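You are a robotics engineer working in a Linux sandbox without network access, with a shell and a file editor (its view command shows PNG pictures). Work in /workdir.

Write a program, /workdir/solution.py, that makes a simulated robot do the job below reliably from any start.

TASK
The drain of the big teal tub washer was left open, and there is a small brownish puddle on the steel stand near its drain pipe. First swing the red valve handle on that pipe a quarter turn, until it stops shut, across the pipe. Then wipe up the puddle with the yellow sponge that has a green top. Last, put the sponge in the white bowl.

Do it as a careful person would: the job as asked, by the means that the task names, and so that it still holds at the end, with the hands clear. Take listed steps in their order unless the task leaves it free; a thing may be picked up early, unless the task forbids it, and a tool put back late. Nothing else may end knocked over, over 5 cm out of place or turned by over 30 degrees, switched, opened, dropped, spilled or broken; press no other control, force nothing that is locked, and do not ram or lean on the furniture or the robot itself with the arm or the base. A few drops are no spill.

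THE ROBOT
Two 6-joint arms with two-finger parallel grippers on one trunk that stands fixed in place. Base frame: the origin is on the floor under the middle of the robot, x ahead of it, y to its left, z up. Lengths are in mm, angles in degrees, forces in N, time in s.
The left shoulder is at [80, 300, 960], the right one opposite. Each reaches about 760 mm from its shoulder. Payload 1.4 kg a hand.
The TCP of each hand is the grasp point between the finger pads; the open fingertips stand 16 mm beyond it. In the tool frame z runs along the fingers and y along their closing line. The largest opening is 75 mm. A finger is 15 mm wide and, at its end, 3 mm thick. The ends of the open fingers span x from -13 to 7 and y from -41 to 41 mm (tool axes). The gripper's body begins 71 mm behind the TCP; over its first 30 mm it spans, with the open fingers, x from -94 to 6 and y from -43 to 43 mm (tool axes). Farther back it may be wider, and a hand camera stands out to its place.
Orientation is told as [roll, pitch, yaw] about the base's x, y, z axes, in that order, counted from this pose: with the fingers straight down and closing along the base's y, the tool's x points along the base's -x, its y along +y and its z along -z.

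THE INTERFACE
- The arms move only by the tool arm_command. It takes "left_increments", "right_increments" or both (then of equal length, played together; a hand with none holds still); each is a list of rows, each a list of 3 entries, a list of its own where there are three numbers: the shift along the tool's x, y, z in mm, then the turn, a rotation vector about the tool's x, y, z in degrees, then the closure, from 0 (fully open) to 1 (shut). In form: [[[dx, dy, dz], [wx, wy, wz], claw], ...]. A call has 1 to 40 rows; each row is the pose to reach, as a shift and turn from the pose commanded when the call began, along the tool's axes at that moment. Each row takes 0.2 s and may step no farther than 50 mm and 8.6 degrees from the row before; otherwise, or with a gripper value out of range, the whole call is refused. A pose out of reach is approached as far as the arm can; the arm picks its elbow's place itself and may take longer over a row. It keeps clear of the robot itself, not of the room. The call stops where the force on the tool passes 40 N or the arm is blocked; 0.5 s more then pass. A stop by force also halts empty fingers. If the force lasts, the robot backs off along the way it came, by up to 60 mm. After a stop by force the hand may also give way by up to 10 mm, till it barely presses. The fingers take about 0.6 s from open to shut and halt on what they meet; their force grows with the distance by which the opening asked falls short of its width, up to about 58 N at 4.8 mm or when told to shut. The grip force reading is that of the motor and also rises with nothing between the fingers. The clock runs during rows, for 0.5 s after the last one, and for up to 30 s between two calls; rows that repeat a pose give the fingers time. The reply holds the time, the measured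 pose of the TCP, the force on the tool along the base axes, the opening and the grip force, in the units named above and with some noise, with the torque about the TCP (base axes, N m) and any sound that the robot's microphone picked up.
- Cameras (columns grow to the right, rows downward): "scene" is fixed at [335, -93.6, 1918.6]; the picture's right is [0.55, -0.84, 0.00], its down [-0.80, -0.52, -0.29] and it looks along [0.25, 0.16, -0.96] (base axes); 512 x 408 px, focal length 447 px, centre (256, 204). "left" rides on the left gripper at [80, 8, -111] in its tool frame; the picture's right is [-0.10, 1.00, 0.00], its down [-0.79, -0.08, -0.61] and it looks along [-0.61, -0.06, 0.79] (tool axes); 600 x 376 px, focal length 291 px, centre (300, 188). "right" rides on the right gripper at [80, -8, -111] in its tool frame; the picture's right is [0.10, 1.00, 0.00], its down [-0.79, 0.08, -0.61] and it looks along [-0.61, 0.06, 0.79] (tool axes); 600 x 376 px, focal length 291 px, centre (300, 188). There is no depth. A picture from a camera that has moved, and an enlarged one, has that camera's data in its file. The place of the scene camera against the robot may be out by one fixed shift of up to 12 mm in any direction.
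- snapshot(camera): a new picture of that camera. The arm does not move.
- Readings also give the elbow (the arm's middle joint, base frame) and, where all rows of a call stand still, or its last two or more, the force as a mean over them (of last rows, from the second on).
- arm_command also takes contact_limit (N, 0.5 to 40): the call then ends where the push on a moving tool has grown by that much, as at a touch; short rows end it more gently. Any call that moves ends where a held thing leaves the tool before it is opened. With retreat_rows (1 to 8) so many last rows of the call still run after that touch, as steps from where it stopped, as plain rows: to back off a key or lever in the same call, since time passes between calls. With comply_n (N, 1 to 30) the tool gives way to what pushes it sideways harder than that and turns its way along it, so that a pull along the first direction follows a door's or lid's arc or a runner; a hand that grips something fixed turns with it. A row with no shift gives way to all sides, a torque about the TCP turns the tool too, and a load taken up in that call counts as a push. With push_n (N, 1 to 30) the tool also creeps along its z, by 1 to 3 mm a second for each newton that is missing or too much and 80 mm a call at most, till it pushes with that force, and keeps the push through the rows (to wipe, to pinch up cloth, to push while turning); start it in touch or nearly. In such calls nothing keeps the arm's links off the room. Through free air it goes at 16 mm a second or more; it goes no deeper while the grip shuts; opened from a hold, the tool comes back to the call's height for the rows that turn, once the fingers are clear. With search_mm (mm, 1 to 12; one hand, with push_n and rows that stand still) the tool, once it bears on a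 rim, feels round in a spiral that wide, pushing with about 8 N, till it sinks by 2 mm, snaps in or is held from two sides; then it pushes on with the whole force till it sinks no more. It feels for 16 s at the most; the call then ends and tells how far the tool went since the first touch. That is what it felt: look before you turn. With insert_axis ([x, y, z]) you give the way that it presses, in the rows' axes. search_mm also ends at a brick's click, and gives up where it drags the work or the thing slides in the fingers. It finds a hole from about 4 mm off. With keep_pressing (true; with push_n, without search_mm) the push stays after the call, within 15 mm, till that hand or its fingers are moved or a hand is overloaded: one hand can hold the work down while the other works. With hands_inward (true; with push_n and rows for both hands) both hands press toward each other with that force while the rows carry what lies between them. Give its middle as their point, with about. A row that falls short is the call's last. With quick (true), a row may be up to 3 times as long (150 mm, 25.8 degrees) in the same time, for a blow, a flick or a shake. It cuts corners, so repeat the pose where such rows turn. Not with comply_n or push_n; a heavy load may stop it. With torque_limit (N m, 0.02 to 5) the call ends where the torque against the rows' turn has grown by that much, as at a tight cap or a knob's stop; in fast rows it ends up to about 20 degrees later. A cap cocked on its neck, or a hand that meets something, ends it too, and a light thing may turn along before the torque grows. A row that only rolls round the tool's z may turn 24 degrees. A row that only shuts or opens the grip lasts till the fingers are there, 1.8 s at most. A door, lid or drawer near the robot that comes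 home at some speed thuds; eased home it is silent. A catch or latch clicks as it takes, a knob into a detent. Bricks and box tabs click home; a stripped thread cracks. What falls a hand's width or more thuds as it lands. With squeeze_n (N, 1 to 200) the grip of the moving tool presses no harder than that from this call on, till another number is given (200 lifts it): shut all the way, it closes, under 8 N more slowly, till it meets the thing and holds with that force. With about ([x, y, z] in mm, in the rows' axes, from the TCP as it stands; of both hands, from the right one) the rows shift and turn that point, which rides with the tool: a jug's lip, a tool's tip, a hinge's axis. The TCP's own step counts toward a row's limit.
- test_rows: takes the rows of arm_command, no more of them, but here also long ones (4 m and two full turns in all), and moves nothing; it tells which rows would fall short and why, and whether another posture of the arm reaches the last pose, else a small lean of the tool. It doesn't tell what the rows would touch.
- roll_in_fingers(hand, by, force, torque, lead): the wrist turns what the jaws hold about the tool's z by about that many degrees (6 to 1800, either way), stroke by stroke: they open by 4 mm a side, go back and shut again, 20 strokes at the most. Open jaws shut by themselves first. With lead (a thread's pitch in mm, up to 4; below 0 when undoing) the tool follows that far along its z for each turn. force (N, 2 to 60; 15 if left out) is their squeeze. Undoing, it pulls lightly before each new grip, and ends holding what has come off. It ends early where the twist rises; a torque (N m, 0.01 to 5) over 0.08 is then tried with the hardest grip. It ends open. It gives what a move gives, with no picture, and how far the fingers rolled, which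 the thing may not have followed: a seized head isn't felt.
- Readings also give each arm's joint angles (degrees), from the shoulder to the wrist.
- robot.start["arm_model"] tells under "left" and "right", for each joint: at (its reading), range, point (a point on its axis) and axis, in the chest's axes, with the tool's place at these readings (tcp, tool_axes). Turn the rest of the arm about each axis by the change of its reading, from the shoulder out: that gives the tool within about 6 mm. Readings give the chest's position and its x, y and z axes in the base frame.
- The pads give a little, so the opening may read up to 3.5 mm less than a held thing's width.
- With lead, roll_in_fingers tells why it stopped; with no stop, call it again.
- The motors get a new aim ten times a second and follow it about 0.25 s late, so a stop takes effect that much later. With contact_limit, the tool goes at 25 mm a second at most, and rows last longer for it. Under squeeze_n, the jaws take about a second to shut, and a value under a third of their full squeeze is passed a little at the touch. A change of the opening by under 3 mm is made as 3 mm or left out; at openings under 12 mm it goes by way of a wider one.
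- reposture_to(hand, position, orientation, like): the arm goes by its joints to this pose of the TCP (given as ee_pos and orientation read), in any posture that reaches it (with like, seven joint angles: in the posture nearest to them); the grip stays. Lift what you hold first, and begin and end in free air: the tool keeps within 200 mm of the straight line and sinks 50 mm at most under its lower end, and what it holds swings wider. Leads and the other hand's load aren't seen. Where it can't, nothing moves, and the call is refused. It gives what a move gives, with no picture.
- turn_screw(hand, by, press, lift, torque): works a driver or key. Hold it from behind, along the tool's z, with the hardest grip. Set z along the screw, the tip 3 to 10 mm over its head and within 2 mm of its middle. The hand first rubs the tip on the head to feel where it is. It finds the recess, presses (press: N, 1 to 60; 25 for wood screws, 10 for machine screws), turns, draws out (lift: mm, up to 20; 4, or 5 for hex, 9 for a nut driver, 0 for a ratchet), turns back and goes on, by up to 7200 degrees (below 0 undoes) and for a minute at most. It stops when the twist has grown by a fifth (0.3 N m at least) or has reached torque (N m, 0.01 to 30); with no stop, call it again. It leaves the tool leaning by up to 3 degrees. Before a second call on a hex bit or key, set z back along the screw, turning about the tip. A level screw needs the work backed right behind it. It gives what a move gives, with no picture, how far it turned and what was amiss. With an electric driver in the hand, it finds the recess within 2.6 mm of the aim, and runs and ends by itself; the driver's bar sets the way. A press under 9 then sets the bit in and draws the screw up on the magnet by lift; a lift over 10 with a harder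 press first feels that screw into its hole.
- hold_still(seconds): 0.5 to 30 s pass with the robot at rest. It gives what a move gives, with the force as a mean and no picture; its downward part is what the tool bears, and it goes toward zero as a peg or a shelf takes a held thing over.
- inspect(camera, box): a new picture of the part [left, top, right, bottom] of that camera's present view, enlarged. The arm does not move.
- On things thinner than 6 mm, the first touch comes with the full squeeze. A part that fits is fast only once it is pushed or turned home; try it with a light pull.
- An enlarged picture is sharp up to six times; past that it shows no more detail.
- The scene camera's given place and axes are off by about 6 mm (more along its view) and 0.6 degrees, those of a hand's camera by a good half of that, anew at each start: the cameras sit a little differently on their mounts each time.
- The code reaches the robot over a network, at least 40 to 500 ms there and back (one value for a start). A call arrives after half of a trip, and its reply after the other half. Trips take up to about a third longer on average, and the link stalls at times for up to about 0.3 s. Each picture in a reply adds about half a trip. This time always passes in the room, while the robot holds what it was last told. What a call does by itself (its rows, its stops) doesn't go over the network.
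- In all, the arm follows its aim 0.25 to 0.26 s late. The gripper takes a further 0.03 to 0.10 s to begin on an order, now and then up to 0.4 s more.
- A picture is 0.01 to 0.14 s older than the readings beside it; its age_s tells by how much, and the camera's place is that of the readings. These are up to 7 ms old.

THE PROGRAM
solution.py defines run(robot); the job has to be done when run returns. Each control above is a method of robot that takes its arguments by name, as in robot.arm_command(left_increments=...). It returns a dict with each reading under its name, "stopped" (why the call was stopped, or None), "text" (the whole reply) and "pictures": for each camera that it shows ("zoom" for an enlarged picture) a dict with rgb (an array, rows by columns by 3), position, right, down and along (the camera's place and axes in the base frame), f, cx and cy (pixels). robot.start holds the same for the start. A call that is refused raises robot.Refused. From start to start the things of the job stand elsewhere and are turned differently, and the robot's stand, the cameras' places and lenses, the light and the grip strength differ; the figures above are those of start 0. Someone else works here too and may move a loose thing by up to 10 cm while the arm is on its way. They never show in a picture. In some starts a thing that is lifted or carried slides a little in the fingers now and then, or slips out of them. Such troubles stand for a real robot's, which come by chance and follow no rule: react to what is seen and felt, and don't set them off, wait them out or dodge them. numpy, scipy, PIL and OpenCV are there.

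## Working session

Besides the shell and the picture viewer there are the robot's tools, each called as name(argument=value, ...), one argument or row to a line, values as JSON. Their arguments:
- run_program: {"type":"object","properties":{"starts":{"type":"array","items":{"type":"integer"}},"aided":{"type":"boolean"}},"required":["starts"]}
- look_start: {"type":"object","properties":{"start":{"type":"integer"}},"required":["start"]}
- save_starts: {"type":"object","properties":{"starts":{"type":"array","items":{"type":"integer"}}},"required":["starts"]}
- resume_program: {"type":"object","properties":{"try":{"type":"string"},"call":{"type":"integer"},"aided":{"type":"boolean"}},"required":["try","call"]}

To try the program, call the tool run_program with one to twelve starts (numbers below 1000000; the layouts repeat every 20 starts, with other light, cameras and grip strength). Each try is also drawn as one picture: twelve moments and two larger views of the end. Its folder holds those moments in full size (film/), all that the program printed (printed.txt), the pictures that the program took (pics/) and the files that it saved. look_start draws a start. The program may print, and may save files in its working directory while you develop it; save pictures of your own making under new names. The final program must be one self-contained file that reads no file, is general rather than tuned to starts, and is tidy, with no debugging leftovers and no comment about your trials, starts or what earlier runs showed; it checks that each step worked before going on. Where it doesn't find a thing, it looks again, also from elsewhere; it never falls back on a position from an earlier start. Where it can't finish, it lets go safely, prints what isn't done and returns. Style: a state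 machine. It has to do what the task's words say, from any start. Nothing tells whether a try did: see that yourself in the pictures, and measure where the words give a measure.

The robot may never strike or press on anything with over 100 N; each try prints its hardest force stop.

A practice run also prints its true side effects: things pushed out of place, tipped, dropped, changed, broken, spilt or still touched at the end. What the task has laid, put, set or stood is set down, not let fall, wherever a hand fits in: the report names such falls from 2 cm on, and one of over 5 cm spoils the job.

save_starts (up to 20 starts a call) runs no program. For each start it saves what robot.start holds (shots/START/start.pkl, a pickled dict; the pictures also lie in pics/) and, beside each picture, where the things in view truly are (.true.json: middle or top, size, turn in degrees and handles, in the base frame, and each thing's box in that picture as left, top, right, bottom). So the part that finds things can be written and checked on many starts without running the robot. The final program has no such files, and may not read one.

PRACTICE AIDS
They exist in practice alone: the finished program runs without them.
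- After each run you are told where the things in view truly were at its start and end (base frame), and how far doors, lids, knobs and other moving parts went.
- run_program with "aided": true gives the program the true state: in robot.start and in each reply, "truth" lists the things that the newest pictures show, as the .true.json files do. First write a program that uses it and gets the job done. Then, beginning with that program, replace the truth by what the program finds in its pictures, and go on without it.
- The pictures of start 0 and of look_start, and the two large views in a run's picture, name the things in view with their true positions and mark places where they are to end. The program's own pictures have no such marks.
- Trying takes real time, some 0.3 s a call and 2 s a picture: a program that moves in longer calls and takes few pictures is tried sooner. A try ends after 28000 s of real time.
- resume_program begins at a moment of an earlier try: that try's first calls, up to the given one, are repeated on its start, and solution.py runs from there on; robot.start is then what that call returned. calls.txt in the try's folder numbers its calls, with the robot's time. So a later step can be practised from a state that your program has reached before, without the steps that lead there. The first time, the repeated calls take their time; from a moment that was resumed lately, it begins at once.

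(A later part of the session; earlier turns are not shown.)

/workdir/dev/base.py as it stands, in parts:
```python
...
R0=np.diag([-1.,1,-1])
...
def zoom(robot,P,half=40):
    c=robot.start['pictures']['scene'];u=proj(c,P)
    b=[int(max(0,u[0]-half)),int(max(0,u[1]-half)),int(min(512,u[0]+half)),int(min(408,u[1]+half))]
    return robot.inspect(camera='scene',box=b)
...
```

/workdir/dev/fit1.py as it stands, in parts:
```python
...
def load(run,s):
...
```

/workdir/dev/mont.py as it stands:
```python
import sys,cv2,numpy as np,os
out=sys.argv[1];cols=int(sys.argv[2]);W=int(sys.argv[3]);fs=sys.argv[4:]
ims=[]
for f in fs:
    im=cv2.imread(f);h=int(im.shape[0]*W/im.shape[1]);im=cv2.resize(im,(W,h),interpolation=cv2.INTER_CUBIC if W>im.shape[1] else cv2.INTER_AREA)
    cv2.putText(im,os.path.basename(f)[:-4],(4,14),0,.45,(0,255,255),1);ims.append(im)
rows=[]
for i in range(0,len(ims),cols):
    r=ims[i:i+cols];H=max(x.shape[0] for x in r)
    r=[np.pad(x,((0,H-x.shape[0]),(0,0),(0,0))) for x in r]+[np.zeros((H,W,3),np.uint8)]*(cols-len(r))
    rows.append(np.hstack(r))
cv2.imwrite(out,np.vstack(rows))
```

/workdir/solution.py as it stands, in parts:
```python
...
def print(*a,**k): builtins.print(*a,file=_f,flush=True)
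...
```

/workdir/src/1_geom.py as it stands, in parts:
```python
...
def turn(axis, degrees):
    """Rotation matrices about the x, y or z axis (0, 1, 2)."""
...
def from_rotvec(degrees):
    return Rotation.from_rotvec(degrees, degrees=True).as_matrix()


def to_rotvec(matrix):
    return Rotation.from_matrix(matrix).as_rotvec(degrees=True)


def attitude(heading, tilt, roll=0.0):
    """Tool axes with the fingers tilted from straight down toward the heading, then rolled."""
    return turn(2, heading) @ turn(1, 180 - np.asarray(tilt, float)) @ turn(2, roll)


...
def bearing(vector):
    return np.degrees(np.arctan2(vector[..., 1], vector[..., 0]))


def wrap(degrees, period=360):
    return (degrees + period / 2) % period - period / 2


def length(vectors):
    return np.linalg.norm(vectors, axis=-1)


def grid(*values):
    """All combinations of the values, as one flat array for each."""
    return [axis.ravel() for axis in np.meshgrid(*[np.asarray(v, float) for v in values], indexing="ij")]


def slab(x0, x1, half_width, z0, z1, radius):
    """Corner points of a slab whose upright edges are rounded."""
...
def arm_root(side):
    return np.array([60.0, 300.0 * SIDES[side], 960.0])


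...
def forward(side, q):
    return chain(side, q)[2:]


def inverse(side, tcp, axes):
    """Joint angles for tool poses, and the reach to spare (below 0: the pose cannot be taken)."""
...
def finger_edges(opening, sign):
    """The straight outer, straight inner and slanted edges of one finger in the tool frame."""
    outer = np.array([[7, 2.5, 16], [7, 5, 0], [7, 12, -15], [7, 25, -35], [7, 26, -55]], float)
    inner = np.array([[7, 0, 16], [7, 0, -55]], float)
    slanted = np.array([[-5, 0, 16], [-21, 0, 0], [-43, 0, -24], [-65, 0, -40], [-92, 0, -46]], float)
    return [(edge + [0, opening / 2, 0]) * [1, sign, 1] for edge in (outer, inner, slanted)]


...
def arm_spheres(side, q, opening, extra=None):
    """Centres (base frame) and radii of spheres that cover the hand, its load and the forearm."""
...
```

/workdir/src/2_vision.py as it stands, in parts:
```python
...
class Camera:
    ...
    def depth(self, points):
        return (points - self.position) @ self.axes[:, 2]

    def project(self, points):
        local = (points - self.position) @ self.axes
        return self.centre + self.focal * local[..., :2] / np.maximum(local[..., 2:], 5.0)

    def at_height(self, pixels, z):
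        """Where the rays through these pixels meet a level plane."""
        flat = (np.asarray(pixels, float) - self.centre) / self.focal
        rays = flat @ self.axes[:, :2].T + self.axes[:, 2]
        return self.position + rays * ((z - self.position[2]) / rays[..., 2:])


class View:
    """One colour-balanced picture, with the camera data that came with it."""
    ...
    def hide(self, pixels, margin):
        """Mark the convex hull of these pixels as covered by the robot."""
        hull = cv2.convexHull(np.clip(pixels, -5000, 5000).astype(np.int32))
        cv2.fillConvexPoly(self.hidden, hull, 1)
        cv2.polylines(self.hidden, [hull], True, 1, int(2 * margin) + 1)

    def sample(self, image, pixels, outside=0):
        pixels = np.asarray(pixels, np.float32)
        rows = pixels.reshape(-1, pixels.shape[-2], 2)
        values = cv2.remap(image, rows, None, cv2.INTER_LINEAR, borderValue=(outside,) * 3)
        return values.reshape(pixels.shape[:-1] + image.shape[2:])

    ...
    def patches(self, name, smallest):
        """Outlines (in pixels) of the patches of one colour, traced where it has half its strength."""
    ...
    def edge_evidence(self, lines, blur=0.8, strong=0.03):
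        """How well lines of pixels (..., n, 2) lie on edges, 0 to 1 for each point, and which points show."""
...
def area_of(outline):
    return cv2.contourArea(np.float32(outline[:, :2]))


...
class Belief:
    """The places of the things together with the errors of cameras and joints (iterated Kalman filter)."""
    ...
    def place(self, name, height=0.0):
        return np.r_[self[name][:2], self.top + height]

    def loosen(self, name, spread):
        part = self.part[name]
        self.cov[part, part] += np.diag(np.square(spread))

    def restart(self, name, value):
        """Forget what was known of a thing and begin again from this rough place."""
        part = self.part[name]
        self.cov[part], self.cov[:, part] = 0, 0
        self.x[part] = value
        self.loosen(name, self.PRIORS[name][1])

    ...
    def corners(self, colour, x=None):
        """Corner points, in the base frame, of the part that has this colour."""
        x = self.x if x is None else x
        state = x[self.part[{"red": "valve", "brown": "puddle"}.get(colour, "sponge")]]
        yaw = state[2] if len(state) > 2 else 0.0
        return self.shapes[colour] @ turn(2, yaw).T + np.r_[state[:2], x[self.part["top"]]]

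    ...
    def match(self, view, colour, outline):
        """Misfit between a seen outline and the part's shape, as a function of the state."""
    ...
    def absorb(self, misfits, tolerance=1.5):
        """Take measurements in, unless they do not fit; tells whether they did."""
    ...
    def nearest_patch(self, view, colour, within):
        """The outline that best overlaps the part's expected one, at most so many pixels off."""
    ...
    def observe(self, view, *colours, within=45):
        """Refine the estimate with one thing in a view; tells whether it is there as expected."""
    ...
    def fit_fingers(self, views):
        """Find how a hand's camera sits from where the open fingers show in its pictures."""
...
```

```bash
cd /workdir; cat > src/3_find.py <<'EOF'
# ---------------------------------------------------------------- finding the things

def within_reach(points, slack=0.0):
    return np.min([length((points - arm_root(side))[..., :2]) for side in SIDES], 0) < 860 + slack


def footprint(outline):
    """Middle, length, width and heading of the smallest rectangle round points on a level plane."""
    middle, (a, b), angle = cv2.minAreaRect(np.float32(outline[:, :2]))
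    return np.array(middle), max(a, b), min(a, b), angle if a >= b else angle + 90


def spot_valve(belief, view):
    """Pivot, handle heading and pipe heading of a red bar that sits on a pipe, or None."""
    camera, best, best_score = belief.camera(view), None, 0.2
    swings = np.arange(0, 360, 1.0)
    run = np.linspace(-150, -25, 40)
    for outline in view.patches("red", 20):
        flat = camera.at_height(outline, belief.top + HANDLE_HEIGHT)
        middle, long, wide, heading = footprint(flat)
        if not (40 < long < 80 and wide < 30 and within_reach(flat.mean(0))):
            continue
        for handle in (heading, heading + 180):
            pivot = middle - way(handle)[:2] * (HANDLE_REACH - 5) / 2
            pipes = swings[abs(wrap(swings - handle - 45)) < 65]
            score = np.zeros(len(pipes))
            for sign in (1, -1):
                flank = np.c_[run, 0 * run + sign * PIPE_RADIUS, 0 * run]
                lines = flank @ np.swapaxes(turn(2, pipes), 1, 2) + np.r_[pivot, belief.top + PIPE_HEIGHT]
                evidence, shown = view.edge_evidence(camera.project(lines))
                score += (evidence * shown).mean(1) / 2
            # Beyond the valve the pipe ends in the washer's dark plinth.
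            pipe = pipes[score.argmax()]
            probes = np.array([[[x, y, z] for y in range(-90, 31, 10)] for x, z in ((68, 50), (-60, 0))], float)
            pixels = camera.project(probes @ turn(2, pipe).T + np.r_[pivot, belief.top])
            plinth, steel = np.median(view.sample(view.rgb.mean(2), pixels), 1)
            if score.max() > best_score and plinth < 0.85 * steel:
                best, best_score = (pivot, handle, pipe), score.max()
    return best


def spot_sponge(belief, room, view):
    """Middle and heading of the green top of the sponge, or None."""
    camera, found = belief.camera(view), []
    for outline in view.patches("green", 60):
        flat = camera.at_height(outline, belief.top + SPONGE[2] - 2)
        middle, long, wide, heading = footprint(flat)
        off = abs(long - SPONGE[0]) + abs(wide - SPONGE[1])
        if off < 45 and room.on_stand(flat.mean(0)) and area_of(flat) > 0.6 * long * wide:
            found.append((off, *middle, heading))
    return np.array(min(found)[1:]) if found else None


def spot_spills(belief, room, view, smallest):
    """Outlines (base frame) of the brownish patches on the stand near the pipe, the largest first."""
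    camera, found = belief.camera(view), []
    for outline in view.patches("brown", 6):
        flat = camera.at_height(outline, belief.top)
        x, y, _ = room.local(flat.mean(0))
        if room.on_stand(flat.mean(0)) and 25 < abs(y) and np.hypot(x, y) < 330 and smallest < area_of(flat) < 15000:
            found.append(flat)
    return sorted(found, key=area_of, reverse=True)


def spot_bowl(belief, room, view, around=None, radius=130.0):
    """Middle of the bowl's rim, found as a circle of the right size and height, or None."""
    camera = belief.camera(view)
    ring = BOWL_RIM * way(np.arange(0, 360, 5.0))

    def best_of(centres, blur):
        evidence, shown = view.edge_evidence(camera.project(centres[:, None] + ring), blur)
        score = (evidence * shown).sum(1) / np.maximum(shown.sum(1), 0.45 * len(ring))
        return centres[score.argmax()], score.max()

    def square(middle, half, step):
        x, y = grid(*[np.arange(-half, half + 0.1, step)] * 2)
        return middle + np.c_[x, y, 0 * x]

    middle = room.world([0, 250, 0]) if around is None else around
    middle = np.r_[middle[:2], belief.top + BOWL_HEIGHT]
    centres = square(middle, 700 if around is None else radius, 4.0 if around is None else 3.0)
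    centres = centres[room.on_stand(centres, 25) & within_reach(centres)]
    if not len(centres):
        return None
    blur = max(0.8, 1.5 * camera.focal / camera.depth(middle))
    rough = max((best_of(part, blur) for part in np.array_split(centres, 1 + len(centres) // 8000)),
                key=lambda result: result[1])[0]
    centre, score = best_of(square(rough, 5, 0.5), blur)
    inside = view.sample(view.rgb, camera.project(centre + 0.8 * ring - 10 * UP))
    inside = np.percentile(inside, 75, axis=0)
    is_white = np.ptp(inside) < 0.25 * inside.max() and inside.mean() > 0.6 * np.median(view.rgb)
    spot_bowl.last = score
    return centre if score > 0.33 and is_white else None


# ---------------------------------------------------------------- what the arms must keep clear of

def box_distance(points, low, high):
    off = np.abs(points - (np.add(low, high) / 2)) - np.subtract(high, low) / 2
    return length(np.maximum(off, 0)) + np.minimum(off.max(-1), 0)


def drum_distance(points, centre, radius, height):
    side, above = length(points[..., :2] - centre[:2]) - radius, points[..., 2] - height
    return np.hypot(np.maximum(side, 0), np.maximum(above, 0)) + np.minimum(np.maximum(side, above), 0)


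def rod_distance(points, start, end, radius):
    line = np.subtract(end, start, dtype=float)
    share = np.clip((points - start) @ line / (line @ line), 0, 1)
    return length(points - start - share[..., None] * line) - radius


class Room:
    """The work place in its own frame: origin on the stand under the valve, x along the pipe to the tub."""

    FRONT, BACK = -160.0, 410.0
    STAND = ([FRONT, -700, -40], [BACK, 1300, 0])
    PLINTH = ([48, -292, 0], [BACK, 52, 50])
    # Keep-out zones: the washer's plinth, the cabinet and its handle, the tablets, the pump, the beakers.
    ZONES = [PLINTH, ([168, 322, 0], [BACK, 528, 290]), ([128, 345, 90], [170, 378, 225]),
             ([150, 213, 0], [BACK, 247, 15]), ([150, 590, 0], [BACK, 1000, 340]), ([-106, 644, 0], [-34, 846, 100])]
    TUB = (np.array([217.0, -120.0]), 155.0, 320.0)

    def __init__(self, belief, heading):
        self.belief, self.heading = belief, heading
        self.bowl = None
        self.sponge_lies = False

    def local(self, points):
        return (points - self.belief.place("valve")) @ turn(2, self.heading)

    def world(self, points):
        return np.asarray(points, float) @ turn(2, self.heading).T + self.belief.place("valve")

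    def on_stand(self, points, margin=0.0):
        """Whether these places lie over the free part of the stand's top."""
        flat = self.local(points) * [1, 1, 0]
        free = (flat[..., 0] > self.FRONT + margin) & (flat[..., 0] < self.BACK - margin)
        for low, high in self.ZONES[:2]:
            free &= box_distance(flat + UP, low, high) > margin
        return free

    def distances(self, points, skip=()):
        """Distance from each point to the nearest obstacle that is not named in skip."""
        local = self.local(points)
        found = [box_distance(local, *zone) for zone in self.ZONES] + [drum_distance(local, *self.TUB)]
        bend = [-PIPE_LENGTH, 0, PIPE_HEIGHT]
        found += [rod_distance(local, bend, end, PIPE_RADIUS) for end in ([50, 0, PIPE_HEIGHT], [-PIPE_LENGTH, 0, -200])]
        found.append(rod_distance(local, [0, 0, PIPE_HEIGHT], [0, 0, HANDLE_HEIGHT - 12], 10))
        if "stand" not in skip:
            found.append(box_distance(local, *self.STAND))
        if "handle" not in skip:
            tip = HANDLE_REACH * way(self.belief["valve"][2] - self.heading)
            found.append(rod_distance(local, HANDLE_HEIGHT * UP, tip + HANDLE_HEIGHT * UP, 7))
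        if self.bowl is not None and "bowl" not in skip:
            found.append(bowl_distance(points - np.r_[self.bowl[:2], self.belief.top]))
        if self.sponge_lies and "sponge" not in skip:
            found.append(sponge_distance(points, self.belief.place("sponge"), self.belief["sponge"][2]))
        return np.min(found, 0)

    def gaps(self, side, q, opening, load=None, skip=()):
        """Clearance of each sphere of the arm."""
        centres, radii = arm_spheres(side, q, opening, load)
        return self.distances(centres, skip) - radii


def sponge_distance(points, foot, heading):
    half = SPONGE / 2
    return box_distance((points - foot) @ turn(2, heading), [-half[0], -half[1], 0], [half[0], half[1], SPONGE[2]])


def bowl_distance(points):
    """Distance to the wall of a bowl that stands at the origin."""
    section = np.stack([length(points[..., :2]), 0 * points[..., 0], points[..., 2]], -1)
    wall = [[0, 0, 3], [BOWL_FLOOR, 0, 4], [56, 0, 24], [BOWL_RIM - 1, 0, BOWL_HEIGHT - 2]]
    return np.min([rod_distance(section, a, b, 2.5) for a, b in zip(wall, wall[1:])], 0)


EOF
cat > src/4_arm.py <<'EOF'
# ---------------------------------------------------------------- moving an arm

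class Arm:
    """One arm. Its methods take and give true joint angles: the readings plus their estimated errors."""

    FRICTION_LAG = np.array([0.15, 0.6, 0.45, 0.3, 0.35, 0.35])

    def __init__(self, robot, side, belief):
        self.robot, self.side, self.belief = robot, side, belief
        self.claw = 0.0
        self.load = None
        self.read(robot.start)
        self.aim = self.read_q.copy()
        self.lead = np.zeros(6)
        self.aim_known = False

    def read(self, reply):
        sign, raw = SIDES[self.side], reply[self.side + "_joint angles"]
        self.raw_q = raw
        self.read_q = np.array([-sign * raw[0], raw[1], raw[3], raw[4], -sign * (raw[5] - 90), -sign * raw[6]])
        self.opening = reply[self.side + "_grip_width"]
        self.force = np.array(reply[self.side + "_wrist_force"])
        self.reply = reply

    @property
    def q(self):
        return self.read_q + self.belief[self.side]

    @property
    def pose(self):
        return forward(self.side, self.q)

    @property
    def goal(self):
        """Where the arm was last told to be."""
        return self.aim - self.lead + self.belief[self.side]

    def send(self, aims, **options):
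        """Play joint-angle aims as rows; tells whether all of them ran."""
        for first in range(0, len(aims), 40):
            tcp, axes = forward(self.side, self.aim)
            part = np.array(aims[first:first + 40])
            rows = [[((p - tcp) @ axes).tolist(), to_rotvec(axes.T @ r).tolist(), self.claw]
                    for p, r in zip(*forward(self.side, part))]
            self.read(self.robot.arm_command(**{self.side + "_increments": rows}, **options))
            self.aim = part[-1]
            if self.reply["stopped"] or "out of reach" in self.reply["text"]:
                self.aim, self.lead, self.aim_known = self.read_q.copy(), np.zeros(6), False
                return False
        return True

    def follow(self, path, speed=120.0, **options):
        """Go through true joint angles at this speed (mm/s), leading each joint by its friction."""
        aims, here = [], self.aim - self.lead
        for goal in np.atleast_2d(path) - self.belief[self.side]:
            line = here + (goal - here) * np.linspace(0, 1, 21)[:, None]
            tcp, axes = forward(self.side, line)
            shift = length(np.diff(tcp, axis=0)).max() * 20
            swing = length(to_rotvec(axes[1:] @ np.swapaxes(axes[:-1], 1, 2))).max() * 20
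            count = int(max(1, np.ceil(shift / (0.2 * speed)), np.ceil(swing / min(6.0, speed / 12))))
            step = (goal - here) / count
            for k in range(1, count + 1):
                self.lead = np.clip(self.lead + step, -self.FRICTION_LAG, self.FRICTION_LAG)
                aims.append(here + k * step + self.lead)
                aims[-1][2] = max(aims[-1][2], JOINT_RANGE[2, 0] + 3)
            here = goal
        return self.send(aims, **options)

    def settle(self, goal, tolerance=1.5):
        """Correct the aim until the readings say that the tool is where it should be."""
        for _ in range(4):
            if length(forward(self.side, goal)[0] - self.pose[0]) < tolerance:
                break
            change = np.clip(0.8 * (goal - self.q), -1.5, 1.5)
            self.lead = self.lead + change
            if not self.send([self.aim + change]):
                break

    def renew_aim(self):
        """After a stop the robot's own aim is not known: give it a new one, in free air."""
        if not self.aim_known:
            tcp, axes = forward(self.side, self.read_q)
            angles = Rotation.from_matrix(axes @ attitude(0, 0).T).as_euler("xyz", degrees=True)
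            aim = self.read_q.copy()
            try:
                self.read(self.robot.reposture_to(hand=self.side, position=tcp.tolist(), orientation=angles.tolist(),
                                                  like=self.raw_q))
            except self.robot.Refused:
                return
            self.aim, self.lead, self.aim_known = aim, np.zeros(6), True

    def grip(self, opening, **options):
        self.claw = float(np.clip(1 - opening / WIDEST, 0, 1))
        self.send([self.aim] * 3, **options)

    def line(self, tcp, axes=None, spacing=8.0):
        """Joint angles along a straight way from the present goal to a pose; None if it is out of reach."""
        start, start_axes = forward(self.side, self.goal)
        swing = np.zeros(3) if axes is None else to_rotvec(start_axes.T @ axes)
        count = int(max(1, np.ceil(length(tcp - start) / spacing), np.ceil(length(swing) / 3)))
        share = np.arange(1, count + 1)[:, None] / count
        q, spare = inverse(self.side, start + share * (tcp - start), start_axes @ from_rotvec(share * swing))
        return q if spare.min() > -1 else None

    def picture(self):
        view = View(self.robot.snapshot(camera=self.side)["pictures"][self.side], self.side)
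        view.q, view.opening = self.read_q.copy(), self.opening
        camera = self.belief.camera(view, in_tool_frame=True)
        for sign in (1, -1):
            outer, inner, slanted = finger_edges(self.opening, sign)
            view.hide(camera.project(np.vstack([outer[:2], slanted[:2]])), 5)
            view.hide(camera.project(np.vstack([outer[1:], inner[1:], slanted[1:]])), 6)
        view.hide(camera.project(np.array([[x, y, z] for x in (7, -92) for y in (-66, 66) for z in (-46, -80)])), 6)
        self.belief.loosen(self.side, Belief.JOINT_PLAY)
        return view


EOF
cat > dev/hook.py <<'EOF'
import builtins,pickle,json,time
np.set_printoptions(suppress=True,linewidth=220,precision=1)
_f=open('log.txt','w')
def log(*a): builtins.print(*a,file=_f,flush=True)
def thing(r,n):
    t=[x for x in r.get('truth',[]) if x['name']==n];return t[0] if t else None
_n=[0]
def dump(B,view,tag,room=None,extra=()):
    o=cv2.resize(np.uint8(np.clip(view.rgb[:,:,::-1],0,255)),None,fx=2,fy=2,interpolation=cv2.INTER_CUBIC);cam=B.camera(view)
    def poly(P,c,closed=True): cv2.polylines(o,[np.int32((cam.project(np.array(P,float))+.5)*2*8)],closed,c,1,cv2.LINE_AA,3)
    for col in B.shapes:
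        P=B.corners(col)
        if cam.depth(P).min()>20:
            if col=='brown':poly(P,(255,255,0))
            else:
                for h in np.split(P,2):poly(h,(255,255,0))
    if room is not None:
        if room.bowl is not None and cam.depth(room.bowl)>90: poly(room.bowl+BOWL_RIM*way(np.arange(0,360,10)),(255,0,255))
        lo,hi=room.PLINTH
        for P in ([[lo[0],-100,hi[2]],[lo[0],hi[1],hi[2]],[200,hi[1],hi[2]]],[[lo[0],-100,0],[lo[0],hi[1],0]],[[-40,0,38],[48,0,38]]):
            if cam.depth(room.world(P)).min()>20:poly(room.world(P),(0,255,0),False)
    for P in extra: poly(P,(0,0,255))
    cs,_=cv2.findContours(cv2.resize(view.hidden,None,fx=2,fy=2),cv2.RETR_LIST,cv2.CHAIN_APPROX_SIMPLE);cv2.drawContours(o,cs,-1,(0,160,255),1)
    _n[0]+=1;cv2.imwrite('d%02d_%s.jpg'%(_n[0],tag),o)
EOF
cat > dev/e4.py <<'EOF'
def zoomed(robot,B,scene,P,half=45):
    u=B.camera(scene).project(P);w=np.array([half,half*408/512]);u=np.clip(u,w,np.array([512,408])-w)
    return View(robot.inspect(camera='scene',box=[int(v) for v in np.r_[u-w,u+w]])['pictures']['zoom'],'scene',scene.gain)
def setup(robot):
    B=Belief();A={s:Arm(robot,s,B) for s in SIDES}
    for s,a in A.items():
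        p,R=a.pose;a.follow(a.line(np.r_[p[:2],max(p[2],975)],R@turn(1,-10)));a.renew_aim();a.follow([np.clip(a.q[0]+25*SIDES[s],-70,70),-30,125,40,0,0],200)
    sc=View(robot.snapshot(camera='scene')['pictures']['scene'],'scene')
    piv,h,pipe=spot_valve(B,sc);B.restart('valve',[*piv,h]);room=Room(B,pipe);log('valve',piv,h,pipe)
    z=zoomed(robot,B,sc,B.place('valve',60));log(B.observe(z,'red'),B.last,B['valve']);dump(B,z,'valve',room)
    B.restart('sponge',spot_sponge(B,room,sc));z=zoomed(robot,B,sc,B.place('sponge',30));log(B.observe(z,'green','yellow'),B.last,B['sponge']);dump(B,z,'sp',room);room.sponge_lies=True
    sp=spot_spills(B,room,sc,300)[0];z=zoomed(robot,B,sc,sp.mean(0));sp=spot_spills(B,room,z,300)[0]
    B.restart('puddle',sp.mean(0)[:2]);B.shapes['brown']=(sp-sp.mean(0))[::8];log(B.observe(z,'brown'),B.last,B['puddle'],area_of(sp))
    room.bowl=spot_bowl(B,room,sc);log('bowl',room.bowl,spot_bowl.last);dump(B,sc,'scene',room)
    return B,A,room,sc
def st(a,tag=''):
    p,R=a.pose;g=forward(a.side,a.aim+a.belief[a.side])[0]
    log(tag,'t',a.reply['t'],'tcp',p,'aim-tcp',g-p,'F',a.force,'w',a.opening,a.reply[a.side+'_finger_force'],a.reply['stopped'],[l for l in a.reply['text'].split('\n') if 'reach' in l or 'sound' in l or 'hear' in l])
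def look(B,a,room,tag):
    v=a.picture()
    for c in(('red',),('green','yellow'),('brown',)):
        B.last=None;ok=B.observe(v,*c);log('  ',tag,c[0],ok,B.last and np.array(B.last))
    dump(B,v,tag,room);return v
def best(a,room,point,tool_point,cands,opening,cost,skip=(),margin=6):
    h,t,r=cands;R=attitude(h,t,r);q,sp=inverse(a.side,point-R@tool_point,R);k=np.nonzero(sp>3)[0]
    g=room.gaps(a.side,q[k],opening,skip=skip).min(1);c=cost(h[k],t[k],r[k])+np.maximum(margin-g,0)*20+np.maximum(12-sp[k],0)
    i=k[c.argmin()];log('best',h[i],t[i],r[i],'spare',sp[i].round(),'gap',g[c.argmin()].round());return q[i],R[i]
def run(robot):
    B,A,room,sc=setup(robot)
    T=thing(robot.start,'washer drain valve');side=min(SIDES,key=lambda s:length((B.place('valve')-arm_root(s))[:2]));a=A[side]
    b=bearing(B.place('valve')-arm_root(side));vs=[]
    for off,roll in(([-170,-30,170],-20),([-130,40,130],20),([-60,15,100],0)):
        q,R=best(a,room,room.world(off),np.zeros(3),grid(b+np.arange(-20,21,5),np.arange(10,70,4),[roll]),75,lambda h,t,r:t+abs(h-b),margin=20)
        a.follow(q,150);vs.append(look(B,a,room,'look'))
        if len(vs)==2: log('fingers',B.fit_fingers(vs),B.last,B[side+' mount'])
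    log('valve',B['valve'],B.top,T['pivot'],B[side],np.sqrt(np.diag(B.cov))[B.part['valve']])
    q,R=best(a,room,room.world([36,26,52]),FINGERTIP,grid(room.heading+np.arange(-50,30,5),np.arange(10,75,2),np.arange(-40,41,10)),0,lambda h,t,r:t+.4*(h-room.heading)+.2*abs(r),skip=('handle',))
    a.grip(0);p=forward(side,q)[0];a.follow(inverse(side,p+[0,0,25]-12*way(b),R)[0],80);look(B,a,room,'pre')
    def to(off,sp=40):
        path=a.line(room.world(off)-R@FINGERTIP,R)
        if path is None: log('unreachable');return
        a.follow(path,sp);v=thing(robot.inspect(camera='scene',box=[0,0,512,408]),'washer drain valve');st(a,str(off)+' tip '+str(room.local(a.pose[0]+a.pose[1]@FINGERTIP))+' ang '+str(v and v['now']));return path[-1]
    g=to([36,26,52]);a.settle(g);st(a,'settled');look(B,a,room,'at')
    for off in([36,12,52],[36,2,52],[36,-8,52],[35,-20,50],[33,-34,46],[24,-40,44],[14,-40,44],[4,-40,44],[-4,-40,44]): to(off)
    dump(B,a.picture(),'end',room)
    to([20,-40,60]);to([0,-40,100],100);dump(B,a.picture(),'end',room)
EOF
cat src/1*.py src/2*.py src/3*.py src/4*.py dev/hook.py dev/e4.py > solution.py
cat > dev/t_find.py <<'EOF'
import pickle,sys,json,glob,time
for f in sorted(glob.glob('src/[1-4]*.py')):exec(open(f).read())
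np.set_printoptions(suppress=True,linewidth=200,precision=0)
for s in map(int,sys.argv[1:]):
    d=pickle.load(open(f'shots/{s}/start.pkl','rb'));T={x['name']:x for x in json.load(open(f'shots/{s}/pics/000_scene.true.json'))['things']}
    B=Belief();v=View(d['pictures']['scene'],'scene');r=spot_valve(B,v)
    if r is None:print(s,'NO VALVE');continue
    piv,h,pipe=r;B.restart('valve',[*piv,h]);room=Room(B,pipe);e=piv-T['washer drain valve']['pivot'][:2]
    sp=spot_sponge(B,room,v);pu=spot_spills(B,room,v,100);t=time.time();bo=spot_bowl(B,room,v)
    print(s,e,round(wrap(h)),wrap(pipe),'sp',None if sp is None else sp[:2]-e-T['sponge']['centre'][:2],'pud',[(room.local(p.mean(0))[:2],round(area_of(p))) for p in pu],'bowl',None if bo is None else bo[:2]-e-T['enamel bowl']['centre'][:2],round(spot_bowl.last,2),round(time.time()-t,1))
EOF
python3 dev/t_find.py $(seq 0 19)
```

```text
0 [ 4. -7.] 0 0.0 sp [4. 0.] pud [(array([-28., 138.]), 3368), (array([-156.,  285.]), 182)] bowl [4. 0.] 0.5 0.4
1 [-2. 12.] -46 -45.0 sp [ 1. -6.] pud [(array([-27., 136.]), 2897)] bowl None 0.51 0.3
2 [ 6. -4.] -1 -1.0 sp [3. 3.] pud [(array([-32., 139.]), 3489)] bowl None 0.4 0.3
3 [-11.  14.] 0 -1.0 sp [ 6. -2.] pud [(array([-29., 137.]), 3278), (array([-106.,  251.]), 341)] bowl [ 3. -4.] 0.6 0.3
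4 [-9. -3.] 0 -1.0 sp [ 3. -1.] pud [(array([-31., 137.]), 3603)] bowl [ 4. -2.] 0.4 0.3
5 [-3.  2.] 0 0.0 sp [ 1. -3.] pud [(array([-26., 135.]), 3509)] bowl [ 2. -5.] 0.42 0.3
6 [-12.   2.] 45 45.0 sp [3. 3.] pud [(array([-28., 138.]), 3199), (array([-51., 260.]), 588)] bowl [1. 2.] 0.5 0.4
7 [-6. -7.] 0 -1.0 sp [ 5. -2.] pud [(array([-29., 137.]), 3436), (array([  8., 265.]), 810)] bowl [ 5. -3.] 0.57 0.4
8 [  1. -10.] 1 0.0 sp [ 3. -0.] pud [(array([-28., 137.]), 3527)] bowl [ 0. -3.] 0.41 0.3
9 [9. 7.] -1 0.0 sp [ 2. -1.] pud [(array([-29., 137.]), 3473), (array([ 46., 239.]), 841)] bowl [ 2. -2.] 0.47 0.3
10 [1. 1.] 0 -1.0 sp [2. 0.] pud [(array([-31., 137.]), 3406)] bowl [-1. -1.] 0.4 0.3
11 [-1. 10.] 0 1.0 sp [ 1. -2.] pud [(array([-26., 137.]), 3427)] bowl [-5. -6.] 0.46 0.3
12 [ -3. -20.] 45 46.0 sp [2. 2.] pud [(array([-26., 138.]), 3279), (array([  8., 228.]), 211)] bowl None 0.41 0.4
13 [-9.  1.] 0 0.0 sp [ 4. -3.] pud [(array([-28., 136.]), 3380), (array([-144.,  281.]), 741)] bowl [ 1. -4.] 0.63 0.3
14 [-10.  -6.] -1 -1.0 sp [ 4. -0.] pud [(array([-29., 137.]), 3530), (array([-62., 307.]), 742)] bowl [ 7. -1.] 0.53 0.3
15 [  3. -10.] 0 0.0 sp [ 5. -3.] pud [(array([-26., 136.]), 3511)] bowl [ 2. -4.] 0.53 0.3
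16 [ 9. -5.] 1 -1.0 sp [6. 0.] pud [(array([-30., 138.]), 3353)] bowl [ 5. -1.] 0.34 0.3
17 [  3. -13.] -1 0.0 sp [ 4. -0.] pud [(array([-26., 137.]), 3530)] bowl [ 4. -0.] 0.51 0.3
18 [-10.  -4.] 0 1.0 sp [-0.  4.] pud [(array([-26., 138.]), 3639)] bowl [-4.  0.] 0.52 0.4
19 [279. 664.] -180 176.0 sp None pud [(array([-158.,  -93.]), 11956), (array([  7., -48.]), 398)] bowl [-287. -673.] 0.56 0.3
```

run_program(
  starts=[0,7],
  aided=true,
)

```text
start 0: the program ran to its end; ended at 48 s after 50 calls; force stops 0; side effects: sponge was laid on the spill, not wiped over it; picture: runs/005_start0/film.png
truly, at the start (base frame, mm): washer drain valve middle [673.0, -180.0, 919.0], turned to 90.0 degrees (shut 0.0, open 90.0); sponge middle [529.0, 144.0, 878.0]; enamel bowl middle [687.0, 308.0, 890.0], turned -119.0 degrees; steel beaker middle [590.0, 500.0, 912.0], turned -180.0 degrees; steel beaker middle [590.0, 630.0, 912.0], turned -90.0 degrees; blue flannel middle [633.0, -672.0, 865.0], its own corners [[533.0, -568.0, 865.0], [527.0, -765.0, 865.0], [726.0, -772.0, 865.0], [731.0, -575.0, 865.0]], 100% lying open
truly, at the end (base frame, mm): washer drain valve middle [673.0, -180.0, 919.0], turned to 89.8 degrees (shut 0.0, open 90.0); sponge middle [529.0, 144.0, 878.0]; enamel bowl middle [687.0, 308.0, 890.0], turned -119.0 degrees; washer lid middle [877.0, -300.0, 1139.0], turned to -0.0 degrees (shut 0.0, open 92.0); steel beaker middle [590.0, 500.0, 912.0], turned -180.0 degrees; washing tablet middle [830.0, 50.0, 869.0], turned -90.0 degrees; washing tablet middle [890.0, 50.0, 869.0], turned -90.0 degrees; steel beaker middle [590.0, 630.0, 912.0], turned -90.0 degrees; washer crank middle [880.0, -531.0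, 955.0], turned to 0.0 degrees (shut 0.0, open 360.0); washing tablet middle [950.0, 50.0, 869.0], turned -90.0 degrees
truly, parts that move: washer drain valve turns from 0 (shut) to 90 (open) degrees: 90 at the start, 89.8 to 90 on the way, 89.8 at the end; steriliser door turns from 0 (shut) to 105 (open) degrees: 0 at the start, 0 to 0 on the way, 0 at the end; washer lid turns from 0 (shut) to 92 (open) degrees: -0 at the start, -0 to -0 on the way, -0 at the end; steriliser key slides from 0 (shut) to 3 (open) mm: -0 at the start, -0 to -0 on the way, -0 at the end; washer crank turns from 0 (shut) to 360 (open) degrees: 0 at the start, 0 to 0 on the way, 0 at the end

start 7: the program ran to its end; ended at 42 s after 50 calls; force stops 0; side effects: sponge was laid on the spill, not wiped over it; picture: runs/005_start7/film.png
truly, at the start (base frame, mm): washer drain valve middle [623.0, -180.0, 919.0], turned to 90.0 degrees (shut 0.0, open 90.0); sponge middle [643.0, 79.0, 878.0]; enamel bowl middle [645.0, 278.0, 890.0], turned 86.0 degrees; steel beaker middle [540.0, 500.0, 912.0], turned -180.0 degrees; steriliser door middle [784.0, 245.0, 987.0], turned to 0.0 degrees (shut 0.0, open 105.0); blue flannel middle [583.0, -672.0, 865.0], its own corners [[483.0, -568.0, 865.0], [477.0, -765.0, 865.0], [676.0, -772.0, 865.0], [681.0, -575.0, 865.0]], 100% lying open
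truly, at the end (base frame, mm): washer drain valve middle [623.0, -180.0, 919.0], turned to 89.8 degrees (shut 0.0, open 90.0); sponge middle [643.0, 79.0, 878.0]; enamel bowl middle [645.0, 278.0, 890.0], turned 86.0 degrees; steel beaker middle [540.0, 500.0, 912.0], turned -180.0 degrees; washer lid middle [827.0, -300.0, 1139.0], turned to -0.0 degrees (shut 0.0, open 92.0); washing tablet middle [780.0, 50.0, 869.0], turned -90.0 degrees; washing tablet middle [840.0, 50.0, 869.0], turned -90.0 degrees; washer crank middle [830.0, -531.0, 955.0], turned to 0.0 degrees (shut 0.0, open 360.0); washing tablet middle [900.0, 50.0, 869.0], turned -90.0 degrees
truly, parts that move: washer drain valve turns from 0 (shut) to 90 (open) degrees: 90 at the start, 89.8 to 90 on the way, 89.8 at the end; steriliser door turns from 0 (shut) to 105 (open) degrees: 0 at the start, 0 to 0 on the way, 0 at the end; washer lid turns from 0 (shut) to 92 (open) degrees: -0 at the start, -0 to -0 on the way, -0 at the end; washer crank turns from 0 (shut) to 360 (open) degrees: 0 at the start, 0 to 0 on the way, 0 at the end; steriliser key slides from 0 (shut) to 3 (open) mm: -0 at the start, -0 to -0 on the way, -0 at the end
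```

```bash
cd /workdir; cat runs/005_start0/log.txt; tail -n 18 runs/005_start7/log.txt; python3 dev/mont.py pics/a.png 3 520 $(ls runs/005_start0/d*.jpg | grep -v scene)
```

```text
valve [ 664.6 -186.6] 359.14410400390625 0.0
True (np.float64(0.6022209561999102), np.float64(5.427571296595871)) [ 680.7 -192.6  359.7]
True (np.float64(0.857928627396537), np.float64(23.22400673746031)) [551.1 124.8  85.2]
True (np.float64(0.037720553058528485), np.float64(0.0013036985159942905)) [651.3 -58.9] 3708.931149026437
bowl [704.5 286.5 923.7] 0.4995928407286861
best 9.69176627094152 22.0 -20.0 spare 20.0 gap 110.0
   look red True [0.2 4.4]
   look green True [0.6 0.4]
   look brown True [0.6 1.1]
best 9.69176627094152 26.0 20.0 spare 24.0 gap 69.0
   look red True [0.3 0.8]
   look green False None
   look brown True [0.3 3.9]
fingers True (np.float64(0.22986661132026143), np.float64(0.29976665135483405)) [-1.4  0.7  1.1 -0.1 -0.1 -0.1]
best 9.69176627094152 34.0 0.0 spare 22.0 gap 46.0
   look red True [0.4 8.1]
   look green False None
   look brown True [0.3 0.6]
valve [ 657.2 -182.5  359.5] 862.5943226092561 [660.0, -180.0, 901.0] [-0.6  0.3  0.1  0.7 -0.1  4.9] [3.4 4.9 0.4]
best -20.0 52.0 10.0 spare 12.0 gap 9.0
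   pre red True [1.2 3.4]
   pre green False None
   pre brown False None
[36, 26, 52] tip [37.7 26.8 54. ] ang 90.0 t 27.6 tcp [ 686.5 -154.1  925.5] aim-tcp [ 0.2 -0.3 -4.4] F [-12.5  -6.1  -1.8] w 0.0 44.9 None []
settled t 31.4 tcp [ 685.3 -154.6  921. ] aim-tcp [ 0.2  1.  11.2] F [9.6 4.1 0.8] w 0.0 44.6 None []
   at red False [3.9 8.4]
   at green False None
   at brown False None
[36, 12, 52] tip [35.3 12.5 45.5] ang 90.0 t 32.8 tcp [ 684.3 -168.4  917.1] aim-tcp [ 0.7 -1.4 10.2] F [9.5 3.2 0.6] w 0.0 44.5 None []
[36, 2, 52] tip [35.4 11.3 45.6] ang 90.0 t 34.1 tcp [ 684.3 -169.9  917.2] aim-tcp [ 0.7 -9.9 10.1] F [9.1 4.8 0.8] w 0.0 44.6 None []
[36, -8, 52] tip [35.1 10.4 45.2] ang 90.0 t 35.5 tcp [ 684.  -171.2  916.8] aim-tcp [  0.9 -18.6  10.5] F [ 6.3  5.2 -0.1] w 0.0 44.3 None []
[35, -20, 50] tip [35.  10.8 46.3] ang 90.0 t 36.8 tcp [ 683.7 -171.2  917.9] aim-tcp [  0.2 -30.6   7.4] F [8.2 7.7 0. ] w 0.0 44.1 None []
[33, -34, 46] tip [35.2  9.3 46.4] ang 89.9 t 38.1 tcp [ 683.7 -173.2  917.9] aim-tcp [ -1.8 -42.6   3.4] F [11.7  9.4  0.2] w 0.0 43.9 None []
[24, -40, 44] tip [35.1  9.8 46.9] ang 89.9 t 39.5 tcp [ 683.2 -173.1  918. ] aim-tcp [-10.5 -48.7   1.1] F [11.8  9.1 -0.9] w 0.0 43.9 None []
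[14, -40, 44] tip [28.   9.1 51.4] ang 89.9 t 40.8 tcp [ 675.9 -173.8  922.3] aim-tcp [-13.5 -46.   -3.2] F [11.5  8.4 -1.2] w 0.0 43.4 None []
[4, -40, 44] tip [20.5  8.1 54.1] ang 89.9 t 42.1 tcp [ 668.3 -174.8  925. ] aim-tcp [-16.  -44.6  -5.8] F [12.   8.  -0.6] w 0.0 44.1 None []
[-4, -40, 44] tip [13.2  7.9 57.1] ang 89.9 t 43.5 tcp [ 660.9 -175.   927.9] aim-tcp [-16.6 -44.7  -8.7] F [ 4.5  5.6 -2.2] w 0.0 44.4 None []
[20, -40, 60] tip [12.9  6.3 56.6] ang 89.8 t 45.5 tcp [ 661.8 -176.4  928.4] aim-tcp [  7.6 -45.4  -0.9] F [-10.6   3.6  -1. ] w 0.0 43.8 None []
[0, -40, 100] tip [  0.3 -34.9  98.8] ang 89.8 t 47.7 tcp [ 649.2 -216.1  970.3] aim-tcp [-3.  -4.   3.3] F [ 2.4  0.4 -1. ] w 0.0 44.0 None []
   pre green False None
   pre brown False None
[36, 26, 52] tip [35.3 24.3 54.1] ang 90.0 t 26.1 tcp [ 639.3 -158.5  930.3] aim-tcp [ 3.1  1.7 -4.6] F [-9.3 -3.2 -0.6] w 0.0 31.5 None []
settled t 29.3 tcp [ 641.  -156.4  925.9] aim-tcp [-0.5  0.6 -1.7] F [-0.4 -0.6  0. ] w 0.0 31.7 None []
   at red True [0.4 1.6]
   at green False None
   at brown False None
[36, 12, 52] tip [36.8 22.7 50.4] ang 90.0 t 30.4 tcp [ 640.1 -160.9  926.9] aim-tcp [ -0.9 -10.9   5.1] F [11.2  6.1  2.4] w 0.0 31.8 None []
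[36, 2, 52] tip [36.7 22.  50.5] ang 90.0 t 31.4 tcp [ 640.  -161.8  927. ] aim-tcp [ -0.9 -20.    5. ] F [8.9 6.9 0.2] w 0.0 31.2 None []
[36, -8, 52] tip [36.1 22.3 50.5] ang 90.0 t 32.5 tcp [ 639.5 -162.   927. ] aim-tcp [ -0.6 -29.8   4.9] F [9.8 8.3 2.5] w 0.0 31.8 None []
[35, -20, 50] tip [35.7 21.8 51. ] ang 89.9 t 33.5 tcp [ 638.9 -162.9  927.5] aim-tcp [ -1.3 -40.9   2.4] F [8.3 9.4 1.4] w 0.0 31.2 None []
[33, -34, 46] tip [36. 21. 52.] ang 89.9 t 34.6 tcp [ 638.9 -164.3  928.4] aim-tcp [ -3.7 -53.5  -2.5] F [ 9.5 11.6  1.8] w 0.0 31.7 None []
[24, -40, 44] tip [35.4 21.6 52.5] ang 89.9 t 35.6 tcp [ 638.  -163.9  928.7] aim-tcp [-11.9 -59.6  -4.9] F [14.5 12.9  0.5] w 0.0 30.9 None []
[14, -40, 44] tip [30.7 18.1 56.8] ang 89.9 t 36.7 tcp [ 633.  -167.3  932.7] aim-tcp [-17.1 -54.1  -8.9] F [12.5  9.9  1.2] w 0.0 31.3 None []
[4, -40, 44] tip [24.5 14.2 63. ] ang 89.9 t 37.7 tcp [ 626.4 -171.   938.8] aim-tcp [-20.5 -50.  -14.9] F [11.7  9.9  1.2] w 0.0 31.0 None []
[-4, -40, 44] tip [19.5 11.9 65. ] ang 89.8 t 38.8 tcp [ 621.2 -173.1  940.6] aim-tcp [-23.2 -47.9 -16.8] F [ 8.2  8.5 -0.4] w 0.0 31.5 None []
[20, -40, 60] tip [19.2 11.  65.4] ang 89.8 t 40.3 tcp [ 622.1 -173.9  941.9] aim-tcp [  0.5 -49.6  -9. ] F [-14.2   4.3  -2.3] w 0.0 31.7 None []
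[0, -40, 100] tip [ -0.  -35.9 101.7] ang 89.8 t 42.2 tcp [ 602.4 -218.7  978.3] aim-tcp [ 0.1 -2.2  6.1] F [-1.2 -0.3 -2. ] w 0.0 31.8 None []
```

View /workdir/pics/a.png

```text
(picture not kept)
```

```bash
cd /workdir; ls src dev runs; cat > dev/fit_shape.py <<'EOF'
import pickle,sys,json,glob
for f in sorted(glob.glob('src/[1-4]*.py')):exec(open(f).read())
from scipy.optimize import least_squares
np.set_printoptions(suppress=True,linewidth=200,precision=2)
def jq(side,r):
    q=r[side+'_joint angles'];sg=SIDES[side];return np.array([-sg*q[0],q[1],q[3],q[4],-sg*(q[5]-90),-sg*q[6]])
def mask(B,view):
    camera=B.camera(view,in_tool_frame=True)
    for sign in (1,-1):
        outer,inner,slanted=finger_edges(view.opening,sign)
        view.hide(camera.project(np.vstack([outer[:2],slanted[:2]])),5);view.hide(camera.project(np.vstack([outer[1:],inner[1:],slanted[1:]])),6)
def from_file(f,s,side,opening):
    d=pickle.load(open(f'shots/{s}/start.pkl','rb'));v0=View(d['pictures'][side],side);p0,R0=forward(side,jq(side,d))
    pic=json.load(open(f[:-3]+'json'));pic['rgb']=cv2.imread(f)[:,:,::-1];v=View(pic,side)
    R=v.camera.axes@v0.camera.axes.T@R0;p=v.camera.position-R@R0.T@(v0.camera.position-p0);v.q=inverse(side,p,R)[0];v.opening=opening;return v
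if __name__=='__main__':
  sets=[]
  for s in(0,7,9):
    T={x['name']:x for x in json.load(open(f'shots/{s}/pics/000_scene.true.json'))['things']}
    c=np.array(T['sponge']['corners']);e=max((c[1]-c[0],c[2]-c[1]),key=length)
    B=Belief();B.restart('valve',[*T['washer drain valve']['pivot'][:2],0]);B.restart('sponge',[*T['sponge']['centre'][:2],bearing(e)])
    for n,sd in(('valve',[.3,.3,.2]),('sponge',[.5,.5,1]),('top',[.3])):B.cov[B.part[n],B.part[n]]=np.diag(np.square(sd))
    vs=[]
    for e in pickle.load(open(f'runs/003_start{s}/log.pkl','rb')):
        v=View(e['pic'],e['side']);v.q=e['q'];v.opening=75;vs.append(v)
    for side in SIDES:B.fit_fingers([v for v in vs if v.source==side][:4])
    x0,P0=B.x.copy(),B.cov.copy()
    if s!=9:
        fs=sorted(glob.glob(f'runs/005_start{s}/pics/*right.png'))[1:]
        vs+=[from_file(f,s,'right',75 if i<3 else 0) for i,f in enumerate(fs) if i!=5]
        for f in sorted(glob.glob(f'runs/005_start{s}/pics/*zoom.png'))[:2]:
            pic=json.load(open(f[:-3]+'json'));pic['rgb']=cv2.imread(f)[:,:,::-1];vs.append(View(pic,'scene',View(pickle.load(open(f'shots/{s}/start.pkl','rb'))['pictures']['scene'],'scene').gain))
    ms=[]
    for v in vs:
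        if v.source!='scene':mask(B,v)
        for col in('red','green','yellow'):
            o=B.nearest_patch(v,col,45 if v.source!='scene' else 80)
            m=None if o is None else B.match(v,col,o)
            if m and (B.absorb([m],3) ):ms.append((col,m))
    sets.append((B,x0,np.linalg.cholesky(np.linalg.inv(P0)).T,ms));print(s,len(ms))
  n=len(B.x);sh0=np.array([-5,50,6,57,68,2,45,30,25,32,6,45,30,0.])
  def res(z,parts=None):
    h=z[:14];out=[]
    for i,(B,x0,W,ms) in enumerate(sets):
        B.shapes.update(red=slab(h[0],h[1],h[2],h[3],h[4],h[5]),green=slab(-h[6],h[6],h[7],h[8],h[9],h[10]),yellow=slab(-h[11],h[11],h[12],h[13],h[8],h[10]))
        x=z[14+i*n:14+(i+1)*n];out+=[W@(x-x0)]+[m(x) for c,m in ms]
        if parts is not None:
            for c,m in ms:parts.setdefault(c,[]).append(abs(m(x)).mean())
    return np.concatenate(out+[(h-sh0)/np.r_[[10]*13,1]])
  z=np.concatenate([sh0]+[B.x for B,*_ in sets])
  for it in range(7):
    r=res(z);J=np.array([res(z+d)-r for d in .02*np.eye(len(z))]).T/.02;w=1/np.sqrt(1+r**2);z-=np.linalg.solve(J.T@(w[:,None]*J),J.T@(w*r))
  P={};res(z,P);print(z[:14],{c:np.percentile(v,[50,90]) for c,v in P.items()})
  for i,(B,*_) in enumerate(sets):
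    B.x=z[14+i*n:14+(i+1)*n];print(B['left'],B['right'],B['scene'])
  pickle.dump([B.x for B,*_ in sets],open('dev/fit.pkl','wb'))
EOF
time python3 dev/fit_shape.py
```

```text
dev:
base.py
e1.py
e2.py
e3.py
e4.py
fit1.py
hook.py
k2.py
kin.py
mont.py
quiet.py
t_find.py
t_fing.py
t_fing2.py
wire.py

runs:
002_start0
003_start0
003_start7
003_start9
004_start5
005_start0
005_start7

src:
1_geom.py
2_vision.py
3_find.py
4_arm.py
0 42
7 63
9 54
[-8.89 42.74  5.57 52.61 63.38  2.98 47.18 31.91 22.56 26.33  7.98 47.22 32.07 -3.6 ] {'red': array([0.41, 0.94]), 'green': array([0.4 , 0.72]), 'yellow': array([0.43, 0.8 ])}
[ 0.83  0.84  0.12  0.28  1.72 -0.96] [-0.4   0.31  0.72  0.42 -0.24  5.03] [-7.89  3.72 -3.33  0.19  0.06 -0.04]
[-0.44  1.07  0.02 -0.13 -0.29  3.97] [-0.67  0.36  0.27  0.53 -0.6   5.34] [-4.77 -0.64  5.87  0.34 -0.04  0.59]
[-0.94  0.68 -0.78  0.18 -1.79  2.79] [-0.67  1.92 -0.79  2.21 -1.16 -0.21] [0. 0. 0. 0. 0. 0.]
real	0m31.436s
user	0m30.556s
sys	0m1.005s
```

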